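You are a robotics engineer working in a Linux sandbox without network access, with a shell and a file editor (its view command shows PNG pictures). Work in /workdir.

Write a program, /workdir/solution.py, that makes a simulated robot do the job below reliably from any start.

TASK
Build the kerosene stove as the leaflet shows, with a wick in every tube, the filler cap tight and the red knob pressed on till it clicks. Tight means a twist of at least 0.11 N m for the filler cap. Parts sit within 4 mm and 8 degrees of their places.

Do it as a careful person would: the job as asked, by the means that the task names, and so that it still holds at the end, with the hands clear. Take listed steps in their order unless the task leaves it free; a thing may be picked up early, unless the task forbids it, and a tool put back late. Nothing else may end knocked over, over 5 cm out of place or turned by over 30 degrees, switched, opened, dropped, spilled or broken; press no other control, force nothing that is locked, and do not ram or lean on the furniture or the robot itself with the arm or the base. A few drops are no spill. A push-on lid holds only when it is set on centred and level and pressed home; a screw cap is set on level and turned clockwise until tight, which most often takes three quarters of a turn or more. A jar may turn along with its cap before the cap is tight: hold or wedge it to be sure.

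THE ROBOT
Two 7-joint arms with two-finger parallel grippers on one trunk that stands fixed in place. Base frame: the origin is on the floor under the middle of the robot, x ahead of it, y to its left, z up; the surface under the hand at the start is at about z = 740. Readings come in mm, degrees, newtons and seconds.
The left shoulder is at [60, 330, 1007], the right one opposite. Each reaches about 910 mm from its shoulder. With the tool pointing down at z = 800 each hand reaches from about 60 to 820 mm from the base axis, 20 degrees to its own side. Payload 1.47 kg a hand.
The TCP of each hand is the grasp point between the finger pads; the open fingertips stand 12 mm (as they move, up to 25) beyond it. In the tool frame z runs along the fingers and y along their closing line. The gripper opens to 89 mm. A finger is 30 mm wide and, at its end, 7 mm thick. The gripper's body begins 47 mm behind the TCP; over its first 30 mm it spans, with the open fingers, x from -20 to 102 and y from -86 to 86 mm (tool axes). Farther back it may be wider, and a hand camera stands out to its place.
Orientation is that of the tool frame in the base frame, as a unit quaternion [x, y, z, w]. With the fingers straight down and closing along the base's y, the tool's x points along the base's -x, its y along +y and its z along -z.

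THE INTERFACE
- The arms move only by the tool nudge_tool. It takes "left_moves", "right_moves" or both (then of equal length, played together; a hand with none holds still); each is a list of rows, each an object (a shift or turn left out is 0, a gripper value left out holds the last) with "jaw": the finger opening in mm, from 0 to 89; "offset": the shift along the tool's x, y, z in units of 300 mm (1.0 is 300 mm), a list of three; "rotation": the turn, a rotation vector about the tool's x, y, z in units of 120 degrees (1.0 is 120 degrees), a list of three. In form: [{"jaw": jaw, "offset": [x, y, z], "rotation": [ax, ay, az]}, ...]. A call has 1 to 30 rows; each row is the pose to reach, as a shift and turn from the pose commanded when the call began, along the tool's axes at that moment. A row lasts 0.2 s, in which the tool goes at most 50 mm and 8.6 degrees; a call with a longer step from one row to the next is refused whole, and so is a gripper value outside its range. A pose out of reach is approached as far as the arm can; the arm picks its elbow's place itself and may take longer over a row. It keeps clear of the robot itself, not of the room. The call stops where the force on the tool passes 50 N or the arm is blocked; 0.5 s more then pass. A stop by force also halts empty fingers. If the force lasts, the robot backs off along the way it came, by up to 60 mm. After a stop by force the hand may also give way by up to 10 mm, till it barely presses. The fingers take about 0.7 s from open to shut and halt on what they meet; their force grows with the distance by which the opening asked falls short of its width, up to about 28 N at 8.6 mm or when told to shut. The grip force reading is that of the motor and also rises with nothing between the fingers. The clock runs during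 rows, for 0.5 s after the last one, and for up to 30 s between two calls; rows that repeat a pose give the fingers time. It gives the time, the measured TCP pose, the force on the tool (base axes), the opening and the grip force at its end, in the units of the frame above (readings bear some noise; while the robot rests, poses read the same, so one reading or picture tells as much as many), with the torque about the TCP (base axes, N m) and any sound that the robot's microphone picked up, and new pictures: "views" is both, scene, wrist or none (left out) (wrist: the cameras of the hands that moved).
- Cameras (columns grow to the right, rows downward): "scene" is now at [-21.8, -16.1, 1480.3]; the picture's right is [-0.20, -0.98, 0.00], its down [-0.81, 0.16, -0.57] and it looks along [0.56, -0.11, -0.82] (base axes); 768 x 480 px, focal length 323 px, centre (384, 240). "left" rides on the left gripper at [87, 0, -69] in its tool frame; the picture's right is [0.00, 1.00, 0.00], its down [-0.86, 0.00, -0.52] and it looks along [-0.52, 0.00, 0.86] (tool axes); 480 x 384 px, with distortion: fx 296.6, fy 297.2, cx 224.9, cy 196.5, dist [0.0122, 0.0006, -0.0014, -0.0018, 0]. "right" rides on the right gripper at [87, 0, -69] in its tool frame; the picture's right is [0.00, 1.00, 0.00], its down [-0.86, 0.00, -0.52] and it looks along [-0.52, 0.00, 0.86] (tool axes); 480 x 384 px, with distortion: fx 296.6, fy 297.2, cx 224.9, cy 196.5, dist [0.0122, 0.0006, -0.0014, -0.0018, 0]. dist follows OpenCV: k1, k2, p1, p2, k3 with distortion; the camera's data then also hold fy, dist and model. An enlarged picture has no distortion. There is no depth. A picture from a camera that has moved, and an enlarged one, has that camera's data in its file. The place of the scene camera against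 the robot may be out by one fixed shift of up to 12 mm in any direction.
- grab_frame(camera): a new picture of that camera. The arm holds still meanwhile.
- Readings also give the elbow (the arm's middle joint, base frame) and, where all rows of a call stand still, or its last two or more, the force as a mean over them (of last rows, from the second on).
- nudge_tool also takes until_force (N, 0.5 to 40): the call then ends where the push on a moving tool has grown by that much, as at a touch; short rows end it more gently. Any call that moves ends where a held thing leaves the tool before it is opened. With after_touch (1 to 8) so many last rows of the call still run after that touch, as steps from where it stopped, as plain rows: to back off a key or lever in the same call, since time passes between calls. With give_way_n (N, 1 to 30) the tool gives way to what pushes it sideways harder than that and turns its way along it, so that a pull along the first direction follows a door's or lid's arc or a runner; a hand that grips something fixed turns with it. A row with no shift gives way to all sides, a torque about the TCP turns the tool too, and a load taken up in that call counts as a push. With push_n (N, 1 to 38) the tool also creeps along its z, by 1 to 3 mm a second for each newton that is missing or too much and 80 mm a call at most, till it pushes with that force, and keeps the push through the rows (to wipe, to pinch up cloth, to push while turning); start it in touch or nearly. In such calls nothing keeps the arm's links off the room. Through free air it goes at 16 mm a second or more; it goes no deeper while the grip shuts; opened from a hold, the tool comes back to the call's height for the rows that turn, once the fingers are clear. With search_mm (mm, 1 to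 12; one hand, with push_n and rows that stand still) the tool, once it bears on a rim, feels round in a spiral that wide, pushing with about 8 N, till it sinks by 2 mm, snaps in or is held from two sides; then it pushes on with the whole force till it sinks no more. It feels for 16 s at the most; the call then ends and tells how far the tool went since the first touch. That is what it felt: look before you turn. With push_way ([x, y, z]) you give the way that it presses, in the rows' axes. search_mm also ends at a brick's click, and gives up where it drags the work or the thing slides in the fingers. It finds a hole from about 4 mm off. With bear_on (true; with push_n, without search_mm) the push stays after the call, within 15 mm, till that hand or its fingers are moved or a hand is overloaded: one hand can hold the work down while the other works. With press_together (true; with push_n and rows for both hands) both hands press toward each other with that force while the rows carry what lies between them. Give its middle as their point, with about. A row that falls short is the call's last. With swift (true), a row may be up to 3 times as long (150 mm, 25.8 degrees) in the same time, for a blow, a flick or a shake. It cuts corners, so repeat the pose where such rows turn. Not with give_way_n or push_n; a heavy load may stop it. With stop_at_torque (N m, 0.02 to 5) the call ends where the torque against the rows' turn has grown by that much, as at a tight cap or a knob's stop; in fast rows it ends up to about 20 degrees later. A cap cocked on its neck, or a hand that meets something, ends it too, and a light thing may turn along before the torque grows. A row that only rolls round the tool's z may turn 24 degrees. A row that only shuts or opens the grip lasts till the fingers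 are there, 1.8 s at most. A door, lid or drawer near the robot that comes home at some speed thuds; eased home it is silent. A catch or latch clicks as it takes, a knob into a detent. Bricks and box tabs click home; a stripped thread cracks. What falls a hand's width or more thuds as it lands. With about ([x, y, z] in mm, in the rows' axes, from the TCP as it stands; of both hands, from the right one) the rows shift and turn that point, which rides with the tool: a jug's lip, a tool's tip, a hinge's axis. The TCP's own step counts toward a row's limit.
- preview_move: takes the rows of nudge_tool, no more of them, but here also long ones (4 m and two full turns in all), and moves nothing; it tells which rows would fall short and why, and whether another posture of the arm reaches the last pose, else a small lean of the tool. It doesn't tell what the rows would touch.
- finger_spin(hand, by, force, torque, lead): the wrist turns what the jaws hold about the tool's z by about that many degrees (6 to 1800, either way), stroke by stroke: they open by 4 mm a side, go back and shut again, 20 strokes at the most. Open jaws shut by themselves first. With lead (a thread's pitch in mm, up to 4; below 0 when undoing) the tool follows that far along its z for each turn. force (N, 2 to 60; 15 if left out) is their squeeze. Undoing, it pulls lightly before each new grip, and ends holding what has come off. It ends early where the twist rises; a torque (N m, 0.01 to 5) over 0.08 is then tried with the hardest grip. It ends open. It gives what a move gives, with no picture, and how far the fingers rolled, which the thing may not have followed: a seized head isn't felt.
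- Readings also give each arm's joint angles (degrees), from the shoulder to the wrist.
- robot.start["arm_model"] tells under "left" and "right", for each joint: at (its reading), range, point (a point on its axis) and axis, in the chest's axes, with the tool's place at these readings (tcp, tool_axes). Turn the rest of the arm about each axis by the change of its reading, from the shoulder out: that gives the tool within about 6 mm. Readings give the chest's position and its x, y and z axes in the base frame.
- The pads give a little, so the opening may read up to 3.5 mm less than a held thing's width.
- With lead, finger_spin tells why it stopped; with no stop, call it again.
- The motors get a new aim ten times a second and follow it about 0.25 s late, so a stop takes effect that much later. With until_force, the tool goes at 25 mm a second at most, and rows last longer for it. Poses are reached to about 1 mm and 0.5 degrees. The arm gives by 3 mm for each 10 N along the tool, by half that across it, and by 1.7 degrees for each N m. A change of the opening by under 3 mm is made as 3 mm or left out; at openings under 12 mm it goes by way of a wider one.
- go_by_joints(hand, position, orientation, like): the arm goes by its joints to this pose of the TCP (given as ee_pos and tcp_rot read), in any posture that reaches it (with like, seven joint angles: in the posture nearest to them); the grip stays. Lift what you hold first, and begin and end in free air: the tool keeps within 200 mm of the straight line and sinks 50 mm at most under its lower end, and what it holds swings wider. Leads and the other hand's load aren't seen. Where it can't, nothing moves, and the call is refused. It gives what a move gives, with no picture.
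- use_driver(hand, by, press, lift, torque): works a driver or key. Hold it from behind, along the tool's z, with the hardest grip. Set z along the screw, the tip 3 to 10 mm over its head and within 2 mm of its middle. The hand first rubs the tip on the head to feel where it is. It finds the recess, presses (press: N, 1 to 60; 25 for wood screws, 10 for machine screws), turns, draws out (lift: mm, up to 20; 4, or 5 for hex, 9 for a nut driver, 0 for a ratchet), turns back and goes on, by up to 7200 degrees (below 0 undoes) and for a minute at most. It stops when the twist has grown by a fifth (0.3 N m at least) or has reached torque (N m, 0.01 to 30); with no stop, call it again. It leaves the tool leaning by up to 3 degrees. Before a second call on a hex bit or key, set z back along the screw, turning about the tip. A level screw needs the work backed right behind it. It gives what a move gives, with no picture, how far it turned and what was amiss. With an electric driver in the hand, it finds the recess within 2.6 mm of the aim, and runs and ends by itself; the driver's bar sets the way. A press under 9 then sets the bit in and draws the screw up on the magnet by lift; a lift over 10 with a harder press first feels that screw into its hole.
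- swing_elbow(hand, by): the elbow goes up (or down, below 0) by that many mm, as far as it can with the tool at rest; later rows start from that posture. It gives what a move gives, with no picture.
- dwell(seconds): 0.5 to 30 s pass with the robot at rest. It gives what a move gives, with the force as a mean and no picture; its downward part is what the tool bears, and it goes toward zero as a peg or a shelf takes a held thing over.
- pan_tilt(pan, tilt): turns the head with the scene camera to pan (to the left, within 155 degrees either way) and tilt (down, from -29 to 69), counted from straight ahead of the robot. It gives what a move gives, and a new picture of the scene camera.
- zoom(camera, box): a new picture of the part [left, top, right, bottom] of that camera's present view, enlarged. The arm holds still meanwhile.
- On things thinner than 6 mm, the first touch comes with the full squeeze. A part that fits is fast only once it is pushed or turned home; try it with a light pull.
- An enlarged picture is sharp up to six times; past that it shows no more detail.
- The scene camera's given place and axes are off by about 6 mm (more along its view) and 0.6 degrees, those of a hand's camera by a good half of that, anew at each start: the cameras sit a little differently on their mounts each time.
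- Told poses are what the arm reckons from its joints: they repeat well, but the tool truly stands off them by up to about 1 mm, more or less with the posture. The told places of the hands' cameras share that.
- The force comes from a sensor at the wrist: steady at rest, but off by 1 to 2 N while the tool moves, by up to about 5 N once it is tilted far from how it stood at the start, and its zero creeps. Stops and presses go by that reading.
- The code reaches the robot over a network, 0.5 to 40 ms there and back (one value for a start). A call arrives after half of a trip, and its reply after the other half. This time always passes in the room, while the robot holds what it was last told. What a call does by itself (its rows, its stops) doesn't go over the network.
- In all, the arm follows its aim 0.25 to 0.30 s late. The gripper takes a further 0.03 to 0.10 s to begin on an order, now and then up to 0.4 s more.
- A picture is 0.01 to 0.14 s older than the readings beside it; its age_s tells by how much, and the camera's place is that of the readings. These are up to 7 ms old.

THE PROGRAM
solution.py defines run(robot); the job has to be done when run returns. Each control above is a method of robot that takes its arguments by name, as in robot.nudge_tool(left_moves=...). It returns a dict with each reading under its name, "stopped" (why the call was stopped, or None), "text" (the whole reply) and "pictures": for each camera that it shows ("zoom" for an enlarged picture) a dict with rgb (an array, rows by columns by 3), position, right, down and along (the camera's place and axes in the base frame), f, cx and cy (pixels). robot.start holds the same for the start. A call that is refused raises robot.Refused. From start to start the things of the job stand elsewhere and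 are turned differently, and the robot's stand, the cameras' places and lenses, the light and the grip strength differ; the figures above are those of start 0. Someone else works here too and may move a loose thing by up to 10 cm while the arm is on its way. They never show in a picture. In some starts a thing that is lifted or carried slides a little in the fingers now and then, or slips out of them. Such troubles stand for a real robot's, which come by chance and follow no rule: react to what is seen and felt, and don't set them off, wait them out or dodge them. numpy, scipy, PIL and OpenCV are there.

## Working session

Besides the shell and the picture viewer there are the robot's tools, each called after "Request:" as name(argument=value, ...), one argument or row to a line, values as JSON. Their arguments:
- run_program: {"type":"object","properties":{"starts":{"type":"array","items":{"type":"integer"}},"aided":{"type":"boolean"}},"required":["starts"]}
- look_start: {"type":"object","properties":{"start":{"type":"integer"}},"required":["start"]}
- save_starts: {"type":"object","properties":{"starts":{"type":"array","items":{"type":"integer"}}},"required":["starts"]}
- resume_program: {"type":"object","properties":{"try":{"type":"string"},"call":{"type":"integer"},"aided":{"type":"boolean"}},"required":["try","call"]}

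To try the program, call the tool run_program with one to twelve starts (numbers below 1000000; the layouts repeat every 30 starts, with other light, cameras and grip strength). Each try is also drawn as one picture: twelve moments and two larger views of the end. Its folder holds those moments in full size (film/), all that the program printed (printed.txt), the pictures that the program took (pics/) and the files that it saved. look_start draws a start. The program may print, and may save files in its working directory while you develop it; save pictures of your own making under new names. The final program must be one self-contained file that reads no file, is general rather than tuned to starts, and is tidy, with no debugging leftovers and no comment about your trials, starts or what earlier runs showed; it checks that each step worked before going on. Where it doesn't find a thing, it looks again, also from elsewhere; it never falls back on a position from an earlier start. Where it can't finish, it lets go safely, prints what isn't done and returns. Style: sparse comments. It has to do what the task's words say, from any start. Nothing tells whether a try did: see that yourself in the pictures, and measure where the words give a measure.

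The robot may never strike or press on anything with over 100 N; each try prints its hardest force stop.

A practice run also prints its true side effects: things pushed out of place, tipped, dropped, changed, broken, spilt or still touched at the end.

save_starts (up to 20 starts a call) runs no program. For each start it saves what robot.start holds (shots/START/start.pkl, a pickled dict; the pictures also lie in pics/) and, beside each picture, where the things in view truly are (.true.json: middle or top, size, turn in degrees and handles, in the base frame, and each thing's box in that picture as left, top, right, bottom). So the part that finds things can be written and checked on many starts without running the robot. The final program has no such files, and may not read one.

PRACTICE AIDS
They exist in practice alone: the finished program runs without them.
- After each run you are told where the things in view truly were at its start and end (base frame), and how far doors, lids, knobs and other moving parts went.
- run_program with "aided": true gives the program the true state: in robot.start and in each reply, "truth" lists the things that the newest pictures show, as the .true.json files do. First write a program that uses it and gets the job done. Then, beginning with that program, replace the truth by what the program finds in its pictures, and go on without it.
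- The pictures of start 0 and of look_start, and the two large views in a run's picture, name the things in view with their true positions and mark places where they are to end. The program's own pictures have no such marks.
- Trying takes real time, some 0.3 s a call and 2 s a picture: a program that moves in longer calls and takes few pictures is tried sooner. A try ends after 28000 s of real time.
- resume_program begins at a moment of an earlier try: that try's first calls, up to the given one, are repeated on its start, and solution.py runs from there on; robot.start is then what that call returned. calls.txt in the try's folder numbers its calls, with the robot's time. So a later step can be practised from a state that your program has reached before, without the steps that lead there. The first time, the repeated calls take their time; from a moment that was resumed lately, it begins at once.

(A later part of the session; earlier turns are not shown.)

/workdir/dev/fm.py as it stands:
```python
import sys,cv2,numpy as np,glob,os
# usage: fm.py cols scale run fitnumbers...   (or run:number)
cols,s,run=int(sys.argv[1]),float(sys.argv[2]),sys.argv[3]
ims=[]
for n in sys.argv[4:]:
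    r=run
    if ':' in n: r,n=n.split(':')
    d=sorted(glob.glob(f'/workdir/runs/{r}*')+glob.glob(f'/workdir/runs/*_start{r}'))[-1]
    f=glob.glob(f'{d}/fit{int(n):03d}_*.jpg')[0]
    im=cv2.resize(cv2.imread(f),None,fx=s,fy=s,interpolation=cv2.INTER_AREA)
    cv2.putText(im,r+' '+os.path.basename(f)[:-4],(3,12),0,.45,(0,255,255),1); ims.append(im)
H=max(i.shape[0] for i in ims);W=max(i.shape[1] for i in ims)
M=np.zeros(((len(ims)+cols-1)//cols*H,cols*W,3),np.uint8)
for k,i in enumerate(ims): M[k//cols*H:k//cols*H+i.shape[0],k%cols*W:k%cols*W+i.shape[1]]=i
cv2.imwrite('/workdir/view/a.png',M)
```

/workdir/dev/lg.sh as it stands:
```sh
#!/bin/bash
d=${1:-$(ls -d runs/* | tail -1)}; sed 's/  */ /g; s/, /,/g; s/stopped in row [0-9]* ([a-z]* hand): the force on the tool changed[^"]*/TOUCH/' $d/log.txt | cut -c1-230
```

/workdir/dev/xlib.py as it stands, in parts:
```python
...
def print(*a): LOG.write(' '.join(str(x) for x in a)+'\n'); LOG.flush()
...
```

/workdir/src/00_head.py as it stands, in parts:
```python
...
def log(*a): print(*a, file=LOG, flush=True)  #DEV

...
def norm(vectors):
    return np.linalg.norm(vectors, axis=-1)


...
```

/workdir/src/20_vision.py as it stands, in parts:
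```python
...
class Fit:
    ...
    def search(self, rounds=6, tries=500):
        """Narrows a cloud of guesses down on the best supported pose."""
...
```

Request:
run_program(
  starts=[114,117,129,131,120,121,122,123],
)

```text
start 114: the program ran to its end; ended at 1320 s after 667 calls; force stops 0; side effects: none; picture: runs/022_start114/film.png
truly, at the start (base frame, mm): stove tank middle [486.0, -95.0, 790.0], turned -100.0 degrees; wick middle [368.0, 314.0, 776.0], turned -94.0 degrees; wick middle [365.0, 274.0, 776.0], turned -94.0 degrees; wick middle [362.0, 234.0, 776.0], turned -94.0 degrees; wick middle [359.0, 194.0, 776.0], turned -94.0 degrees; wick middle [356.0, 154.0, 776.0], turned -94.0 degrees; wick middle [409.0, 310.0, 776.0], turned -94.0 degrees; wick middle [406.0, 271.0, 776.0], turned -94.0 degrees; wick middle [403.0, 231.0, 776.0], turned -94.0 degrees; wick middle [400.0, 191.0, 776.0], turned -94.0 degrees; wick middle [397.0, 151.0, 776.0], turned -94.0 degrees; inner sleeve middle [720.0, -200.0, 782.0], turned -157.0 degrees; outer sleeve middle [357.0, -523.0, 796.0], turned -123.0 degrees; heat shield middle [671.0, -461.0, 804.0], turned -44.0 degrees; flame spreader middle [513.0, -290.0, 762.0], turned -90.0 degrees; stove leg middle [350.0, -280.0, 818.0], turned -90.0 degrees
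truly, at the end (base frame, mm): stove tank middle [486.0, -95.0, 790.0], turned -100.0 degrees; wick middle [530.0, -102.0, 838.0], turned -134.0 degrees; wick middle [447.0, -114.0, 838.0], turned -135.0 degrees; wick middle [466.0, -133.0, 838.0], turned -125.0 degrees; wick middle [492.0, -138.0, 838.0], turned -94.0 degrees; wick middle [517.0, -126.0, 838.0], turned -122.0 degrees; wick middle [443.0, -88.0, 838.0], turned -144.0 degrees; wick middle [456.0, -63.0, 838.0], turned -124.0 degrees; wick middle [480.0, -51.0, 838.0], turned -143.0 degrees; wick middle [507.0, -55.0, 838.0], turned -114.0 degrees; wick middle [526.0, -75.0, 838.0], turned -104.0 degrees; inner sleeve middle [486.0, -94.0, 853.0], turned -136.0 degrees; outer sleeve middle [486.0, -95.0, 853.0], turned -53.0 degrees; heat shield middle [486.0, -94.0, 852.0], turned -3.0 degrees; flame spreader middle [486.0, -94.0, 901.0], turned -69.0 degrees; stove leg middle [426.0, -168.0, 864.0], turned -66.0 degrees
Trying again: the fingers met something on the way to the filler cap.
Trying again: the heat shield slipped out of the fingers.
The stove is built.

start 117: the program ran to its end; ended at 1056 s after 549 calls; force stops 0; side effects: none; picture: runs/022_start117/film.png
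truly, at the start (base frame, mm): stove tank middle [535.0, 64.0, 790.0], turned -97.0 degrees; wick middle [345.0, 455.0, 776.0], turned -90.0 degrees; wick middle [345.0, 415.0, 776.0], turned -90.0 degrees; wick middle [345.0, 375.0, 776.0], turned -90.0 degrees; wick middle [345.0, 335.0, 776.0], turned -90.0 degrees; wick middle [345.0, 295.0, 776.0], turned -90.0 degrees; wick middle [387.0, 455.0, 776.0], turned -90.0 degrees; wick middle [387.0, 415.0, 776.0], turned -90.0 degrees; wick middle [387.0, 375.0, 776.0], turned -90.0 degrees; wick middle [387.0, 335.0, 776.0], turned -90.0 degrees; wick middle [387.0, 295.0, 776.0], turned -90.0 degrees; inner sleeve middle [727.0, -82.0, 782.0], turned -161.0 degrees; outer sleeve middle [354.0, -348.0, 798.0], turned 99.0 degrees; heat shield middle [616.0, -343.0, 803.0], turned -36.0 degrees; flame spreader middle [505.0, -156.0, 762.0], turned -179.0 degrees; stove leg middle [330.0, -121.0, 818.0], turned -88.0 degrees
truly, at the end (base frame, mm): stove tank middle [535.0, 64.0, 790.0], turned -97.0 degrees; wick middle [492.0, 69.0, 838.0], turned -147.0 degrees; wick middle [503.0, 93.0, 838.0], turned -137.0 degrees; wick middle [527.0, 107.0, 838.0], turned -126.0 degrees; wick middle [554.0, 104.0, 838.0], turned -116.0 degrees; wick middle [574.0, 86.0, 838.0], turned -106.0 degrees; wick middle [497.0, 42.0, 838.0], turned -146.0 degrees; wick middle [518.0, 24.0, 838.0], turned -136.0 degrees; wick middle [544.0, 21.0, 838.0], turned -131.0 degrees; wick middle [568.0, 34.0, 838.0], turned -127.0 degrees; wick middle [579.0, 59.0, 838.0], turned -112.0 degrees; inner sleeve middle [535.0, 64.0, 853.0], turned -143.0 degrees; outer sleeve middle [535.0, 63.0, 853.0], turned 143.0 degrees; heat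 shield middle [536.0, 63.0, 852.0], turned 6.0 degrees; flame spreader middle [535.0, 63.0, 901.0], turned -161.0 degrees; stove leg middle [478.0, -13.0, 864.0], turned -76.0 degrees
The stove is built.

start 129: the program ran to its end; ended at 4225 s after 1331 calls; force stops 0; side effects: stove filler on the floor; picture: runs/022_start129/film.png
truly, at the start (base frame, mm): stove tank middle [723.0, 12.0, 790.0], turned -90.0 degrees; wick middle [552.0, 411.0, 776.0], turned -93.0 degrees; wick middle [550.0, 371.0, 776.0], turned -93.0 degrees; wick middle [547.0, 331.0, 776.0], turned -93.0 degrees; wick middle [545.0, 291.0, 776.0], turned -93.0 degrees; wick middle [542.0, 251.0, 776.0], turned -93.0 degrees; wick middle [594.0, 408.0, 776.0], turned -93.0 degrees; wick middle [592.0, 369.0, 776.0], turned -93.0 degrees; wick middle [589.0, 329.0, 776.0], turned -93.0 degrees; wick middle [587.0, 289.0, 776.0], turned -93.0 degrees; wick middle [584.0, 249.0, 776.0], turned -93.0 degrees; inner sleeve middle [855.0, -164.0, 788.0], turned -53.0 degrees; outer sleeve middle [563.0, -367.0, 799.0], turned -161.0 degrees; heat shield middle [756.0, -390.0, 806.0], turned 25.0 degrees; flame spreader middle [712.0, -214.0, 762.0], turned 147.0 degrees; stove leg middle [550.0, -180.0, 818.0], turned -90.0 degrees
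truly, at the end (base frame, mm): stove tank middle [722.0, 10.0, 790.0], turned -90.0 degrees; wick middle [552.0, 411.0, 776.0], turned -93.0 degrees; wick middle [550.0, 371.0, 776.0], turned -93.0 degrees; wick middle [547.0, 331.0, 776.0], turned -93.0 degrees; wick middle [545.0, 291.0, 776.0], turned -93.0 degrees; wick middle [542.0, 251.0, 776.0], turned -93.0 degrees; wick middle [594.0, 408.0, 776.0], turned -93.0 degrees; wick middle [592.0, 369.0, 776.0], turned -93.0 degrees; wick middle [589.0, 329.0, 776.0], turned -93.0 degrees; wick middle [587.0, 289.0, 776.0], turned -93.0 degrees; wick middle [584.0, 249.0, 776.0], turned -93.0 degrees; inner sleeve middle [855.0, -164.0, 788.0], turned -53.0 degrees; outer sleeve middle [563.0, -367.0, 799.0], turned -161.0 degrees; heat shield middle [756.0, -390.0, 806.0], turned 25.0 degrees; flame spreader middle [712.0, -214.0, 762.0], turned 147.0 degrees; stove leg middle [550.0, -180.0, 818.0], turned -90.0 degrees
Trying again: the filler cap is not where it was.
Trying again: the filler cap slipped out of the fingers.
Trying again: no filler cap is to be seen.
Trying again: no hand can bring the filler cap to its place.
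Trying again: no filler cap is to be seen.
Trying again: no filler cap is to be seen.
Trying again: no filler cap is to be seen.
Stopping: it failed again and again.
Not done: 1 x filler cap, 10 x wick, 1 x inner sleeve, 1 x flame spreader, 1 x outer sleeve, 1 x heat shield, 3 x leg, 1 x pot ring.

start 131: the program ran to its end; ended at 1106 s after 570 calls; force stops 0; side effects: none; picture: runs/022_start131/film.png
truly, at the start (base frame, mm): stove tank middle [618.0, 128.0, 790.0], turned 0.0 degrees; wick middle [445.0, 505.0, 776.0], turned -90.0 degrees; wick middle [445.0, 465.0, 776.0], turned -90.0 degrees; wick middle [445.0, 425.0, 776.0], turned -90.0 degrees; wick middle [445.0, 385.0, 776.0], turned -90.0 degrees; wick middle [445.0, 345.0, 776.0], turned -90.0 degrees; wick middle [487.0, 505.0, 776.0], turned -90.0 degrees; wick middle [487.0, 465.0, 776.0], turned -90.0 degrees; wick middle [487.0, 425.0, 776.0], turned -90.0 degrees; wick middle [487.0, 385.0, 776.0], turned -90.0 degrees; wick middle [487.0, 345.0, 776.0], turned -90.0 degrees; inner sleeve middle [875.0, 23.0, 782.0], turned 146.0 degrees; outer sleeve middle [463.0, -182.0, 799.0], turned 75.0 degrees; heat shield middle [726.0, -309.0, 804.0], turned 162.0 degrees; flame spreader middle [612.0, -134.0, 762.0], turned -73.0 degrees; stove leg middle [450.0, -80.0, 818.0], turned -90.0 degrees
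truly, at the end (base frame, mm): stove tank middle [619.0, 128.0, 790.0], turned 0.0 degrees; wick middle [577.0, 114.0, 838.0], turned -141.0 degrees; wick middle [593.0, 93.0, 838.0], turned -130.0 degrees; wick middle [618.0, 84.0, 838.0], turned -125.0 degrees; wick middle [645.0, 93.0, 838.0], turned -120.0 degrees; wick middle [661.0, 115.0, 838.0], turned -110.0 degrees; wick middle [577.0, 142.0, 838.0], turned -127.0 degrees; wick middle [593.0, 164.0, 838.0], turned -125.0 degrees; wick middle [619.0, 172.0, 838.0], turned -120.0 degrees; wick middle [645.0, 164.0, 838.0], turned -110.0 degrees; wick middle [660.0, 141.0, 838.0], turned -110.0 degrees; outer sleeve middle [618.0, 129.0, 853.0], turned 104.0 degrees; heat shield middle [619.0, 128.0, 852.0], turned -159.0 degrees; flame spreader middle [620.0, 129.0, 901.0], turned -59.0 degrees; stove leg middle [536.0, 81.0, 864.0], turned -70.0 degrees; stove leg middle [619.0, 223.0, 864.0], turned -60.0 degrees
The stove is built.

start 120: the program ran to its end; ended at 1088 s after 564 calls; force stops 0; side effects: none; picture: runs/022_start120/film.png
truly, at the start (base frame, mm): stove tank middle [442.0, -39.0, 790.0], turned 176.0 degrees; wick middle [304.0, 354.0, 776.0], turned -91.0 degrees; wick middle [303.0, 314.0, 776.0], turned -91.0 degrees; wick middle [302.0, 274.0, 776.0], turned -91.0 degrees; wick middle [301.0, 234.0, 776.0], turned -91.0 degrees; wick middle [300.0, 194.0, 776.0], turned -91.0 degrees; wick middle [346.0, 353.0, 776.0], turned -91.0 degrees; wick middle [345.0, 313.0, 776.0], turned -91.0 degrees; wick middle [344.0, 273.0, 776.0], turned -91.0 degrees; wick middle [343.0, 233.0, 776.0], turned -91.0 degrees; wick middle [342.0, 193.0, 776.0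], turned -91.0 degrees; inner sleeve middle [347.0, -324.0, 791.0], turned 99.0 degrees; outer sleeve middle [325.0, -488.0, 796.0], turned 131.0 degrees; heat shield middle [594.0, -418.0, 806.0], turned -14.0 degrees; flame spreader middle [481.0, -260.0, 762.0], turned 93.0 degrees; stove leg middle [318.0, -239.0, 818.0], turned -87.0 degrees
truly, at the end (base frame, mm): stove tank middle [442.0, -40.0, 790.0], turned 175.0 degrees; wick middle [465.0, -78.0, 838.0], turned -116.0 degrees; wick middle [401.0, -23.0, 838.0], turned -141.0 degrees; wick middle [418.0, -3.0, 838.0], turned -131.0 degrees; wick middle [445.0, 4.0, 838.0], turned -121.0 degrees; wick middle [470.0, -7.0, 838.0], turned -111.0 degrees; wick middle [485.0, -30.0, 838.0], turned -106.0 degrees; inner sleeve middle [442.0, -39.0, 853.0], turned 135.0 degrees; outer sleeve middle [441.0, -41.0, 853.0], turned -159.0 degrees; heat shield middle [442.0, -39.0, 852.0], turned 32.0 degrees; flame spreader middle [443.0, -38.0, 901.0], turned 118.0 degrees; stove leg middle [363.0, 14.0, 864.0], turned -52.0 degrees; stove leg middle [434.0, -135.0, 864.0], turned -92.0 degrees; stove leg middle [528.0, 1.0, 864.0], turned -61.0 degrees; pot ring middle [442.0, -40.0, 933.0], turned 175.0 degrees; filler cap middle [357.0, -80.0, 810.0], turned 2.0 degrees
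The stove is built.

start 121: the program ran to its end; ended at 1123 s after 593 calls; force stops 0; side effects: none; picture: runs/022_start121/film.png
truly, at the start (base frame, mm): stove tank middle [476.0, 62.0, 790.0], turned -81.0 degrees; wick middle [295.0, 455.0, 776.0], turned -90.0 degrees; wick middle [295.0, 415.0, 776.0], turned -90.0 degrees; wick middle [295.0, 375.0, 776.0], turned -90.0 degrees; wick middle [295.0, 335.0, 776.0], turned -90.0 degrees; wick middle [295.0, 295.0, 776.0], turned -90.0 degrees; wick middle [337.0, 455.0, 776.0], turned -90.0 degrees; wick middle [337.0, 415.0, 776.0], turned -90.0 degrees; wick middle [337.0, 375.0, 776.0], turned -90.0 degrees; wick middle [337.0, 335.0, 776.0], turned -90.0 degrees; wick middle [337.0, 295.0, 776.0], turned -90.0 degrees; inner sleeve middle [754.0, -73.0, 782.0], turned 17.0 degrees; outer sleeve middle [298.0, -350.0, 797.0], turned 171.0 degrees; heat shield middle [493.0, -308.0, 806.0], turned 175.0 degrees; flame spreader middle [463.0, -140.0, 762.0], turned -90.0 degrees; stove leg middle [300.0, -130.0, 818.0], turned -90.0 degrees
truly, at the end (base frame, mm): stove tank middle [476.0, 62.0, 790.0], turned -81.0 degrees; wick middle [432.0, 56.0, 838.0], turned -151.0 degrees; wick middle [444.0, 31.0, 838.0], turned -145.0 degrees; wick middle [469.0, 19.0, 838.0], turned 54.0 degrees; wick middle [496.0, 23.0, 838.0], turned 176.0 degrees; wick middle [515.0, 42.0, 838.0], turned -125.0 degrees; wick middle [437.0, 83.0, 838.0], turned -146.0 degrees; wick middle [456.0, 102.0, 838.0], turned -136.0 degrees; wick middle [482.0, 106.0, 838.0], turned -125.0 degrees; wick middle [507.0, 94.0, 838.0], turned -121.0 degrees; wick middle [520.0, 69.0, 838.0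], turned -111.0 degrees; inner sleeve middle [476.0, 62.0, 853.0], turned 42.0 degrees; outer sleeve middle [476.0, 63.0, 853.0], turned -63.0 degrees; heat shield middle [476.0, 62.0, 852.0], turned -147.0 degrees; flame spreader middle [477.0, 63.0, 901.0], turned -71.0 degrees; stove leg middle [416.0, 136.0, 864.0], turned -71.0 degrees
Trying again: the wick does not go onto its seat.
Trying again: there is no free way for the right hand.
The stove is built.

start 122: the program ran to its end; ended at 1098 s after 578 calls; force stops 0; side effects: none; picture: runs/022_start122/film.png
truly, at the start (base frame, mm): stove tank middle [528.0, 72.0, 790.0], turned -96.0 degrees; wick middle [345.0, 455.0, 776.0], turned -90.0 degrees; wick middle [345.0, 415.0, 776.0], turned -90.0 degrees; wick middle [345.0, 375.0, 776.0], turned -90.0 degrees; wick middle [345.0, 335.0, 776.0], turned -90.0 degrees; wick middle [345.0, 295.0, 776.0], turned -90.0 degrees; wick middle [387.0, 455.0, 776.0], turned -90.0 degrees; wick middle [387.0, 415.0, 776.0], turned -90.0 degrees; wick middle [387.0, 375.0, 776.0], turned -90.0 degrees; wick middle [387.0, 335.0, 776.0], turned -90.0 degrees; wick middle [387.0, 295.0, 776.0], turned -90.0 degrees; inner sleeve middle [646.0, -159.0, 791.0], turned -35.0 degrees; outer sleeve middle [415.0, -332.0, 799.0], turned -58.0 degrees; heat shield middle [627.0, -355.0, 804.0], turned 20.0 degrees; flame spreader middle [526.0, -144.0, 762.0], turned -98.0 degrees; stove leg middle [367.0, -110.0, 818.0], turned -98.0 degrees
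truly, at the end (base frame, mm): stove tank middle [529.0, 71.0, 790.0], turned -95.0 degrees; wick middle [485.0, 75.0, 838.0], turned -145.0 degrees; wick middle [444.0, 121.0, 800.0], turned 91.0 degrees; wick middle [520.0, 114.0, 838.0], turned -125.0 degrees; wick middle [547.0, 111.0, 838.0], turned -116.0 degrees; wick middle [568.0, 93.0, 838.0], turned -105.0 degrees; wick middle [492.0, 48.0, 838.0], turned -146.0 degrees; wick middle [511.0, 30.0, 838.0], turned -135.0 degrees; wick middle [538.0, 28.0, 838.0], turned -124.0 degrees; wick middle [562.0, 41.0, 838.0], turned -120.0 degrees; wick middle [573.0, 67.0, 838.0], turned -85.0 degrees; inner sleeve middle [529.0, 72.0, 853.0], turned -11.0 degrees; outer sleeve middle [530.0, 72.0, 853.0], turned -14.0 degrees; heat shield middle [529.0, 71.0, 852.0], turned 65.0 degrees; flame spreader middle [530.0, 72.0, 901.0], turned -79.0 degrees; stove leg middle [474.0, -6.0, 864.0], turned -84.0 degrees
The stove is built.

start 123: the program ran to its end; ended at 1017 s after 507 calls; force stops 0; side effects: stove leg2 is still touched; picture: runs/022_start123/film.png
truly, at the start (base frame, mm): stove tank middle [485.0, 11.0, 790.0], turned -91.0 degrees; wick middle [302.0, 401.0, 776.0], turned -91.0 degrees; wick middle [301.0, 361.0, 776.0], turned -91.0 degrees; wick middle [300.0, 321.0, 776.0], turned -91.0 degrees; wick middle [299.0, 281.0, 776.0], turned -91.0 degrees; wick middle [298.0, 241.0, 776.0], turned -91.0 degrees; wick middle [344.0, 400.0, 776.0], turned -91.0 degrees; wick middle [343.0, 360.0, 776.0], turned -91.0 degrees; wick middle [342.0, 320.0, 776.0], turned -91.0 degrees; wick middle [341.0, 280.0, 776.0], turned -91.0 degrees; wick middle [340.0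, 240.0, 776.0], turned -91.0 degrees; inner sleeve middle [608.0, -214.0, 788.0], turned 5.0 degrees; outer sleeve middle [378.0, -423.0, 799.0], turned -106.0 degrees; heat shield middle [555.0, -401.0, 804.0], turned -171.0 degrees; flame spreader middle [450.0, -228.0, 762.0], turned 137.0 degrees; stove leg middle [289.0, -176.0, 818.0], turned -93.0 degrees
truly, at the end (base frame, mm): stove tank middle [485.0, 10.0, 790.0], turned -92.0 degrees; wick middle [441.0, 11.0, 838.0], turned -153.0 degrees; wick middle [451.0, 37.0, 838.0], turned -118.0 degrees; wick middle [473.0, 53.0, 838.0], turned -123.0 degrees; wick middle [500.0, 52.0, 838.0], turned -113.0 degrees; wick middle [520.0, -17.0, 838.0], turned -73.0 degrees; wick middle [449.0, -15.0, 838.0], turned -148.0 degrees; wick middle [471.0, -31.0, 838.0], turned -138.0 degrees; wick middle [498.0, -32.0, 838.0], turned -127.0 degrees; wick middle [522.0, 36.0, 838.0], turned -113.0 degrees; wick middle [530.0, 10.0, 838.0], turned -100.0 degrees; inner sleeve middle [485.0, 11.0, 853.0], turned 33.0 degrees; outer sleeve middle [484.0, 10.0, 853.0], turned -46.0 degrees; heat shield middle [484.0, 10.0, 852.0], turned -123.0 degrees; flame spreader middle [486.0, 12.0, 901.0], turned 160.0 degrees; stove leg middle [289.0, -176.0, 818.0], turned -93.0 degrees
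Trying again: the leg does not line up.
Trying again: out of reach.
Trying again: the leg finds no ground.
Trying again: the leg is not as it was taken.
Trying again: the leg finds no ground.
Trying again: the leg is not as it was taken.
Trying again: the leg finds no ground.
Stopping: it failed again and again.
Not done: 3 x leg, 1 x pot ring.
```

```bash
cd /workdir && bash dev/lg.sh runs/022_start122 | grep "====\|lowered\|seated\|held" | cut -c1-150 | sed -n '9,75p' | grep -v "====" | cut -c1-135 | tail -32; echo; bash dev/lg.sh runs/022_start123 | sed -n '/leg go 0/,/leg go 3/p' | grep -v "tank q\|untwist\|elbow" | cut -c1-190
```

```text
 fit68 held q 0.53 [('l',84,0.46),('s',60,0.64)] at [513.32 30.18 854.63] d [ 0.97 -0.13 -1.2 ] rot [ 0.4 -0.9 0. ] lean 1.2 sd [0.36 0
lowered to -0.8 peck 0 off [0.57 0.22]
 fit71 seated q 0.63 [('l',53,0.51),('s',43,0.76)] at [511.76 29.55 809.63] d [-0.57 -0.32 -1.37] rot [-0.1 -0.2 0. ] lean 0.2 sd [0.49
 fit75 held q 0.66 [('l',107,0.69),('s',41,0.59)] at [497.21 98.74 854.09] d [ 0.6 -0.71 -1.74] rot [-4.8 13.7 -0. ] lean 14.6 sd [0.35
 fit78 held q 0.63 [('l',105,0.64),('s',21,0.59)] at [496.15 99.45 856.37] d [-0.09 0.41 0.13] rot [-0.2 0.1 0. ] lean 0.5 sd [0.27 0.1
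 fit81 held q 0.74 [('l',120,0.85),('s',26,0.32)] at [502.16 99.14 848.46] d [ 4.56 -1.01 -7.48] rot [-0.3 16. 0. ] lean 15.9 sd [0.22 
 fit84 held q 0.81 [('l',122,0.84)] at [498.85 98.91 853.2 ] d [ 1.92 -0.21 -2.57] rot [-0.7 -0.7 0. ] lean 1.0 sd [0.13 0.15 2.78 0.38
 fit87 held q 0.73 [('l',128,0.76)] at [498.83 98.92 856.27] d [ 1.1 -1.12 0.21] rot [-0.1 -0.3 -0. ] lean 0.4 sd [0.12 0.18 0.78 0.33 
 fit90 held q 0.81 [('l',126,0.84)] at [498.97 99.42 855.16] d [ 1.23 0.05 -1. ] rot [ 0.1 -0.6 -0. ] lean 0.5 sd [0.12 0.14 2.22 0.28 
lowered to 18.1 peck 0 off [-0.07 -0.01]
 fit93 seated q 0.60 [('l',80,0.63)] at [499.16 99.71 811.78] d [1.23 0.37 0.78] rot [-0.4 -0.7 0. ] lean 0.8 sd [0.23 0.23 3.03 0.25 0
 fit97 held q 0.58 [('l',74,0.48),('s',57,0.7)] at [491.84 49. 856.44] d [-1.54 0.95 0.11] rot [-0.1 0.2 -0. ] lean 0.2 sd [0.36 0.19 0
lowered to 0.2 peck 0 off [0.4 0.19]
 fit100 seated q 0.62 [('l',51,0.63),('s',41,0.62)] at [491.83 47.4 809.59] d [ 0.04 -0.51 -1.41] rot [0.2 0.1 0. ] lean 0.2 sd [0.51 0
 fit104 held q 0.68 [('l',88,0.69),('s',37,0.64)] at [486.79 75.93 855.8 ] d [ 1.37 1.39 -0.43] rot [0.4 0.2 0. ] lean 0.5 sd [0.46 0.1
lowered to -0.2 peck 0 off [-0.02 0.12]
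 fit107 seated q 0.57 [('l',52,0.63),('s',43,0.5)] at [485.76 73.95 810.26] d [-0.13 -0.27 -0.74] rot [0.2 0. 0. ] lean 0.2 sd [0.42 0.
 fit111 held q 0.51 [('r',273,0.53),('s',195,0.48)] at [529.19 70.78 880.69] d [-0.75 0.03 -0.08] rot [ 0. 0.1 -0. ] lean 0.1 sd [0.11 
lowered to -0.9 peck 0 off [0.19 0.55]
 fit114 seated q 0.56 [('r',289,0.59),('s',234,0.52)] at [529.13 70.73 810.69] d [-0.03 0.88 -0.31] rot [0.1 0. 0. ] lean 0.1 sd [0.17 
 fit118 held q 0.67 [('r',108,0.71),('s',90,0.63)] at [527.86 71.06 909.7 ] d [-0.97 -0.44 -1.61] rot [-0.2 -1.8 0. ] lean 2.0 sd [0.18
lowered to -0.0 peck 0 off [-0.4 0.9]
 fit121 seated q 0.68 [('r',117,0.67),('s',126,0.68)] at [530.09 71.46 887.89] d [ 0.34 0.73 -0.11] rot [-0.2 0.2 -0. ] lean 0.3 sd [0.
 fit125 held q 0.61 [('r',213,0.71),('s',225,0.52)] at [527.96 68.66 931.95] d [-0.96 -1.12 -0.57] rot [0.2 0.1 0. ] lean 0.2 sd [0.1 0
 fit128 held q 0.61 [('r',208,0.65),('s',226,0.58)] at [528.72 69.36 875.01] d [-0.02 -0.54 0.27] rot [-0.2 -0. -0. ] lean 0.4 sd [0.11
lowered to -0.0 peck 0 off [-0.43 0.06]
 fit131 seated q 0.51 [('r',218,0.48),('s',199,0.54)] at [530.12 70.61 802.28] d [ 0.14 0.67 -0.72] rot [ 0. -0.1 0. ] lean 0.1 sd [0.2
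 fit135 held q 0.74 [('r',259,0.81),('s',261,0.67)] at [528.69 67.78 933.09] d [-1.17 -2.49 -0.19] rot [-0.8 -0.2 0. ] lean 0.9 sd [0.1
 fit138 held q 0.79 [('r',213,0.78),('s',259,0.81)] at [528.66 69.68 838.47] d [-0.03 0.6 -1.94] rot [ 0.1 0.2 -0. ] lean 0.3 sd [0.11 
lowered to 7.8 peck 0 off [-0.49 1.39]
lowered to 9.4 peck 1 off [ 0.64 -0.35]
lowered to 10.6 peck 2 off [-0.02 0.12]

==== leg go 0 t 856 cpu 176
plan leg cost 3.9 right slant 0 0 wind 145 146 open 30 level 103 stopover False cpu 179
 preview every row is in reach
 travel right at 957 2 2 to [ 378.05 -178.9 931.03]
 play13 t 863.7 r [377.4,-178.6,931.0] y170 l0 F [0.1,0.6,0.3] Tz 0.0 w 30.0 q [14,-21,10,143,4,56,31] b57 e [-0.7 0.3 -0. ] 
 fit124 refit q 0.74 [('r',117,0.67),('s',118,0.8)] at [ 378.92 -179.98 749. ] d [ 0.72 -0.69 0.18] rot [ 0.1 0.1 -0. ] lean 0.0 sd [0.53 0.4 0.2 0.08 0.1 ]
 play3 t 865.6 r [378.5,-179.6,930.7] y170 l0 F [-0.2,0.6,0.0] Tz 0.0 w 30.0 q [14,-20,10,143,4,56,31] b57 e [-0.4 0.3 -0.5] 
 play14 t 869.0 r [378.7,-179.9,876.0] y170 l0 F [-0.1,0.7,0.4] Tz 0.0 w 30.0 q [14,-15,11,148,3,46,32] b46 e [-0.2 0. -0.2] 
 play3 t 870.4 r [378.6,-179.9,876.0] y170 l0 F [-0.2,0.7,0.2] Tz 0.0 w 14.0 q [14,-15,11,148,3,46,32] b46 e [-0.3 0. -0.2] 
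 play6 t 872.2 r [378.3,-179.7,928.2] y170 l0 F [-0.3,0.6,-0.3] Tz 0.0 w 13.6 q [14,-20,10,143,4,56,31] b56 e [-0.6 0.2 -0. ] 
spin cost 3.5 rise 0.0 spin 190
 travel right at 1067 2 2 to [578.26 9.3 967.22]
 play22 t 878.5 r [577.4,9.0,967.9] y179 l0 F [0.2,0.6,-0.3] Tz 0.01 w 13.6 q [21,30,15,76,-8,73,39] b73 e [-0.9 -0.3 0.7] 
 near 0.68 far 0.66
 fit127 held q 0.68 [('r',168,0.77),('s',67,0.46)] at [582.92 8.73 840.74] d [ 4.75 -0.52 0.06] rot [-0.5 -2.1 -0. ] lean 2.4 sd [0.37 0.16 0.36 0.11 0.29]
 play5 t 881.3 r [576.4,9.3,968.5] y179 l2 F [0.1,0.4,0.5] Tz 0.01 w 13.6 q [21,32,16,73,-7,76,38] b76 e [-0.3 0.1 1.2] 
 near 0.69 far 0.70
 fit130 held q 0.69 [('r',155,0.79),('s',65,0.47)] at [580.35 8.87 841.4 ] d [ 3. -0.46 0.18] rot [-0.1 -1.4 -0. ] lean 1.8 sd [0.37 0.16 0.34 0.11 0.45]
 play5 t 884.0 r [576.4,9.5,968.2] y179 l3 F [0.4,0.5,0.3] Tz 0.01 w 13.6 q [21,33,16,72,-6,78,38] b78 e [-0.6 0.3 1. ] 
 near 0.67 far 0.72
 fit133 held q 0.72 [('r',156,0.86),('s',77,0.45)] at [588.6 10.04 852.06] d [11.29 -0.08 11.01] rot [-0.3 -8.7 -0. ] lean 9.1 sd [0.43 0.17 0.33 0.13 0.3 ]
 play6 t 886.9 r [582.7,9.6,957.4] y179 l12 F [0.0,0.5,0.2] Tz 0.03 w 14.0 q [21,44,16,54,-3,92,35] b83 e [-0.8 -0. 0.8] 
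 near 0.69 far 0.69
 fit136 held q 0.69 [('r',147,0.79),('s',65,0.46)] at [581.37 9.63 841.5 ] d [ 4.95 -1.26 0.71] rot [-0.7 -1.3 -0. ] lean 1.4 sd [0.46 0.16 0.26 0.12 0.35]
 play5 t 889.6 r [580.5,9.5,957.0] y179 l13 F [0.0,-0.5,0.2] Tz 0.03 w 14.0 q [21,45,16,53,-3,92,35] b82 e [-0.4 -0.1 1.2] 
TROUBLE the leg does not line up
==== leg go 1 t 890 cpu 185
 play3 t 891.0 l [329.7,370.4,1150.4] y-90 l0 F [1.1,0.6,-0.7] Tz 0.0 w 29.5 q [-10,-36,1,118,0,97,80] b82 e [-0.2 -0.2 0.4] 
 play10 t 894.2 r [570.9,3.7,1011.5] y179 l13 F [0.1,0.7,-0.1] Tz 0.03 w 14.0 q [22,43,17,46,-2,100,35] b76 e [-0.5 0.3 0.7] 
 travel right at 1150 3 2 to [ 330. -370. 1150.]
 play27 t 900.9 r [329.1,-370.5,1149.1] y90 l0 F [-0.2,0.8,-0.5] Tz 0.01 w 14.0 q [-14,-36,3,119,2,97,78] b82 e [-0.9 -0.5 -0.9] 
spin cost 13.7 rise 0.0 spin 190
 travel right at 1150 2 3 to [582.48 8.59 955.83]
 play28 t 909.2 r [581.8,8.7,956.1] y178 l13 F [-0.2,-0.9,0.5] Tz 0.03 w 14.4 q [22,45,15,53,-2,93,35] b82 e [-0.7 0.1 0.3] 
 near 0.25 far 0.35
 fit139 held q 0.35 [('r',126,0.38),('s',124,0.32)] at [614.87 8.25 859.08] d [36.74 -1.05 18.82] rot [ -0.8 -25.7 -0. ] lean 25.8 sd [0.4 0.16 0.64 0.12 0.38]
 play21 t 914.8 r [530.9,-28.8,942.0] y178 l39 F [-0.1,0.4,3.1] Tz 0.01 w 14.0 q [19,66,18,22,5,125,36] b49 e [-59. -37. 0.3] ['right hand out of reach,approached as far as the arm can: row 
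TROUBLE out of reach
==== leg go 2 t 915 cpu 189
 play11 t 918.6 r [504.4,-45.5,996.2] y178 l39 F [-0.5,-0.1,0.5] Tz 0.0 w 14.0 q [12,49,24,45,5,120,37] b54 e [ 0.1 0.3 -0.8] 
 travel right at 1017 2 2 to [285.64 100.39 886.73]
 play18 t 923.1 r [286.8,102.1,885.7] y178 l39 F [-0.5,0.0,0.4] Tz 0.03 w 14.0 q [23,29,30,99,17,78,47] b60 e [ 1.2 1.7 -1. ] 
 settle [ 1.54 -1.72 0.13] [0.1 0.02 0.29]
 play3 t 924.3 r [285.4,99.8,887.1] y178 l39 F [-0.6,-0.4,0.0] Tz -0.01 w 14.0 q [23,29,30,99,18,78,47] b60 e [-0.2 -0.6 0.4] 
 play10 t 926.9 r [285.7,100.2,846.6] y178 l39 F [-0.4,-0.5,0.6] Tz -0.03 w 14.0 q [24,32,29,101,17,73,45] b58 e [ 0.1 -0.2 -0.1] 
 play17 t 930.9 r [285.3,100.3,816.8] y178 l39 F [-0.7,-0.4,0.5] Tz -0.02 w 14.0 q [25,35,28,102,16,70,44] b57 e [-0.3 -0.1 0.1] 
TROUBLE the leg finds no ground
==== leg go 3 t 931 cpu 189
```

```bash
cd /workdir && python3 dev/fm.py 2 0.7 022_start123 127 133 136 139 022_start122:75 022_start122:81 022_start122:90 022_start122:93
```

```text
(no output)
```

View /workdir/view/a.png

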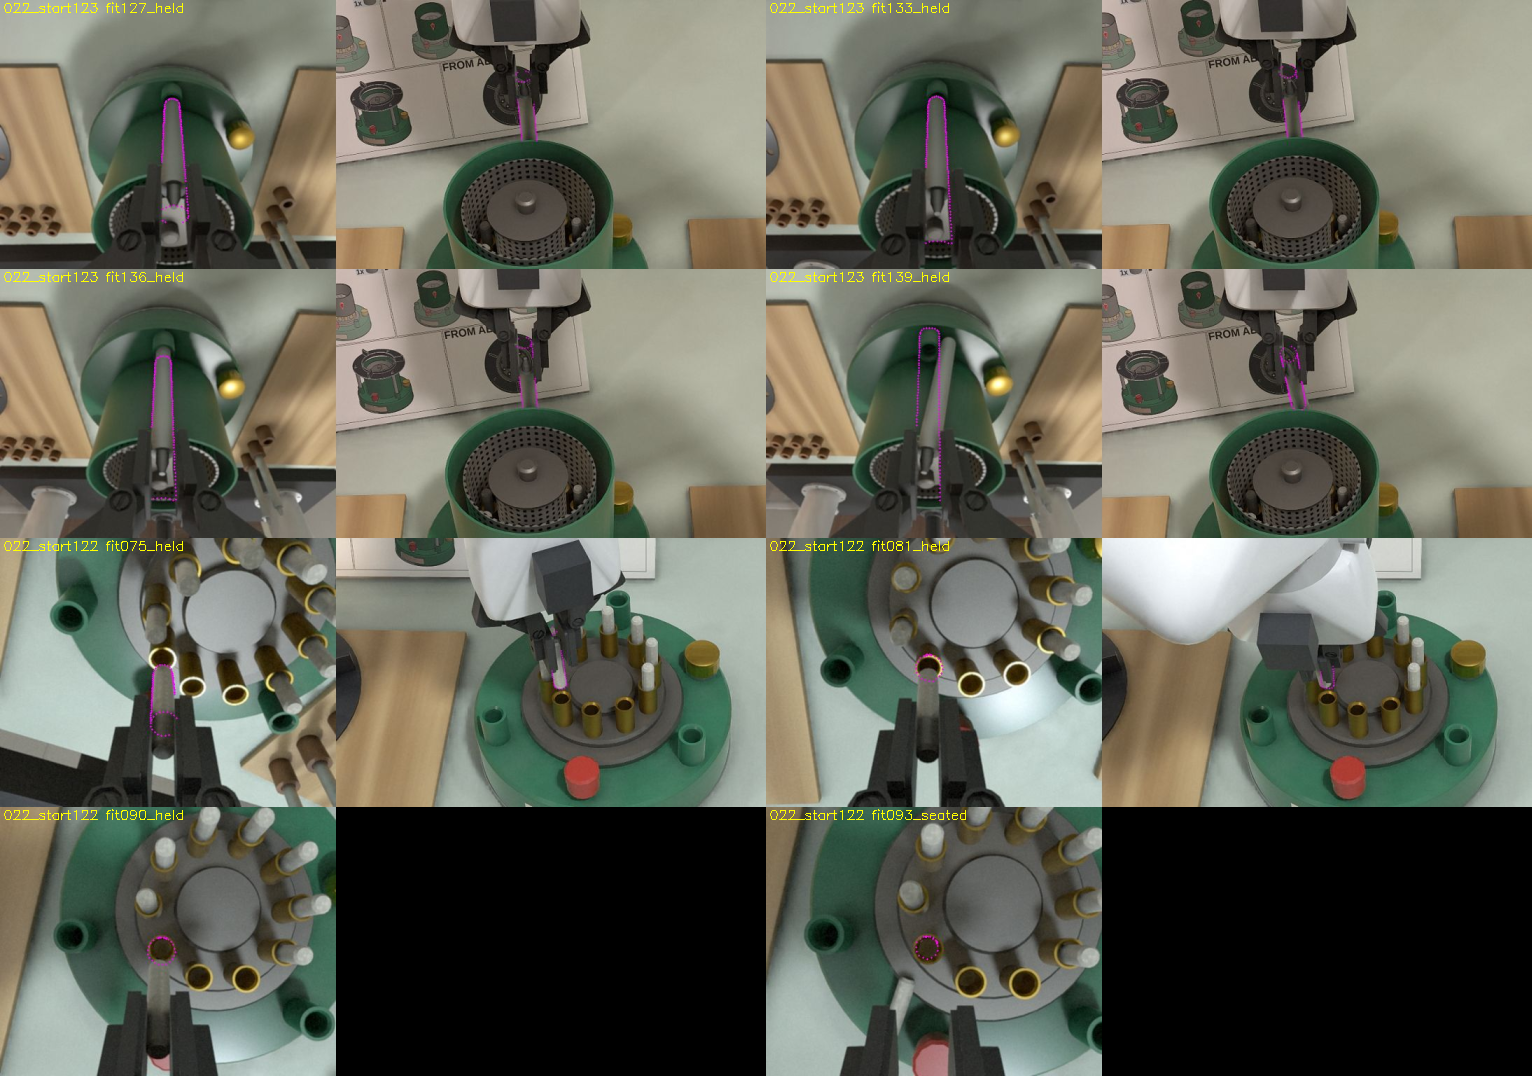

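```bash
cd /workdir && cat > dev/big.py <<'EOF'
import sys,re,glob,numpy as np
np.set_printoptions(precision=1,suppress=True,linewidth=200)
vec=lambda s:np.array(s.replace(',',' ').split(),float)
for d in sorted(sum((glob.glob(f'/workdir/runs/{p}*') for p in sys.argv[1:]),[])):
    kind=None; ws=[]
    for l in open(d+'/log.txt'):
        m=re.match(r'==== (.*) go (\d)',l)
        if m: kind=m[1]; ws=[]; first=True; continue
        m=re.search(r'play\d+ t \S+ [lr] \[(.*?)\] y(\S+) l.* w (\S+) q',l)
        if m: yaw=np.radians(float(m[2])); ws.append(float(m[3]))
        m=re.search(r'near (\S+) far (\S+)',l)
        if m: nf=m[1],m[2]
        m=re.search(r'fit(\d+) held q (\S+) .* d \[(.*?)\] rot \[(.*?)\]',l)
        if m:
            R=np.array([[np.cos(yaw),np.sin(yaw),0],[-np.sin(yaw),np.cos(yaw),0],[0,0,1]])
            dd,r=R@vec(m[3]),R@vec(m[4])
            if first and (np.linalg.norm(dd)>4.5 or np.linalg.norm(r)>3.5):
                print(d[-12:],kind,m[1],nf,dd,r,ws[-4:]); first=False
        if 'slipped' in l: print(d[-12:],l.strip(),ws[-4:])
EOF
python3 dev/big.py 01[5-9] 02
```

```text
021_start101 wick 82 ('0.59', '0.59') [-1.7  0.4  0.2] [0.1 4.8 0. ] [25.7, 10.0, 10.0, 10.0]
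021_start101 inner sleeve 99 ('0.37', '0.45') [  1.    1.3 -19.8] [0.1 1.  0. ] [78.8, 62.4, 61.6, 61.6]
/021_start84 leg 148 ('0.76', '0.83') [-1.4  0.2 13.5] [-0.1  2.3  0. ] [14.0, 14.0, 14.0, 14.0]
/021_start84 leg 176 ('0.67', '0.60') [ 7.7  0.4 -2.2] [ 0.4 -2.7  0. ] [14.0, 14.0, 14.0, 14.0]
/021_start84 leg 194 ('0.82', '0.79') [-6.3  0.3  3.1] [-0.4  2.4  0. ] [14.0, 14.0]
/021_start84 leg 227 ('0.80', '0.80') [-4.9 -0.   1.5] [-0.3  2.1  0. ] [14.0, 14.0, 14.0, 14.0]
/021_start85 TROUBLE the flame spreader slipped out of the fingers [34.0, 17.7, 17.7, 0.0]
/021_start85 outer sleeve 108 ('0.71', '0.71') [-0.6 -1.4 -4.9] [-0.2 -0.   0. ] [20.0, 3.7, 3.7, 3.7]
/021_start85 heat shield 124 ('0.80', '0.80') [-1.8 -2.  -6.6] [-0.5  0.2  0. ] [20.0, 3.7, 3.7, 3.7]
/021_start85 pot ring 168 ('0.45', '0.45') [ 0.7 -3.1 -4. ] [ 2.1 -0.2  0.5] [5.3, 5.3, 5.3, 5.3]
/021_start86 pot ring 155 ('0.52', '0.52') [-0.6 -2.3 -5.1] [ 3.7 -0.4 -1. ] [20.8, 4.5, 4.5, 4.5]
/021_start87 wick 85 ('0.64', '0.63') [ 4.8  0.1 -2.5] [0.9 1.6 0. ] [26.0, 9.9, 9.9, 9.9]
/021_start87 heat shield 147 ('0.76', '0.76') [-1.   4.2 -4.7] [2.4 0.7 0. ] [20.0, 3.6, 3.6, 4.1]
/021_start99 inner sleeve 102 ('-0.05', '0.39') [0.8 2.5 5.3] [-0.4  1.4  0. ] [6.9, 6.9, 6.4, 6.4]
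022_start114 TROUBLE the heat shield slipped out of the fingers [20.0, 20.0, 3.7, 0.0]
022_start117 flame spreader 100 ('0.52', '0.53') [-0.5  0.  -4.5] [0.2 1.6 0. ] [33.9, 17.5, 17.5, 17.5]
022_start117 pot ring 151 ('0.42', '0.38') [ 0.2  1.9 -4.2] [-2.3  0.5  0.6] [20.6, 4.9, 4.9, 4.9]
022_start120 wick 85 ('0.59', '0.64') [1.7 0.3 0.2] [ 0.2 -4.   0. ] [25.5, 9.9, 9.9, 9.9]
022_start121 wick 44 ('0.58', '0.64') [-6.1 -0.5 -8.3] [  0.3 -19.4   0. ] [25.6, 10.1, 10.1, 10.1]
022_start122 wick 75 ('0.61', '0.66') [-0.3  0.9 -1.7] [ -1.2 -14.5   0. ] [25.5, 9.9, 9.9, 9.9]
022_start122 heat shield 141 ('0.73', '0.73') [-6.1 -0.4  1.4] [-0.1  3.   0. ] [3.5, 3.5, 3.5, 3.5]
022_start122 pot ring 175 ('0.47', '0.48') [-2.3  2.2 -4.7] [-2.1  0.3  1.2] [20.9, 2.9, 2.9, 2.9]
022_start123 leg 127 ('0.68', '0.66') [-4.8  0.4  0.1] [0.5 2.1 0. ] [30.0, 14.0, 13.6, 13.6]
022_start123 leg 139 ('0.25', '0.35') [-36.8  -0.2  18.8] [-0.1 25.7  0. ] [29.5, 14.0, 14.0, 14.4]
022_start123 leg 145 ('0.19', '0.23') [-19.7  -0.9  18.6] [-0.5  2.7  0. ] [14.0, 14.0, 14.0]
022_start129 TROUBLE the filler cap slipped out of the fingers [45.5, 30.8, 30.8, 0.0]
022_start131 wick 23 ('0.56', '0.63') [-1.4  0.2 -0.1] [-0.7  4.9  0. ] [26.4, 9.9, 9.9, 9.9]
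022_start131 wick 82 ('0.59', '0.64') [-0.5  0.3  0.5] [-0.6  3.8  0. ] [25.7, 9.9, 9.9, 9.9]
022_start131 pot ring 157 ('0.47', '0.44') [-0.9  1.5 -9.8] [-7.3  0.7  0.2] [20.8, 5.3, 5.6, 5.6]
```

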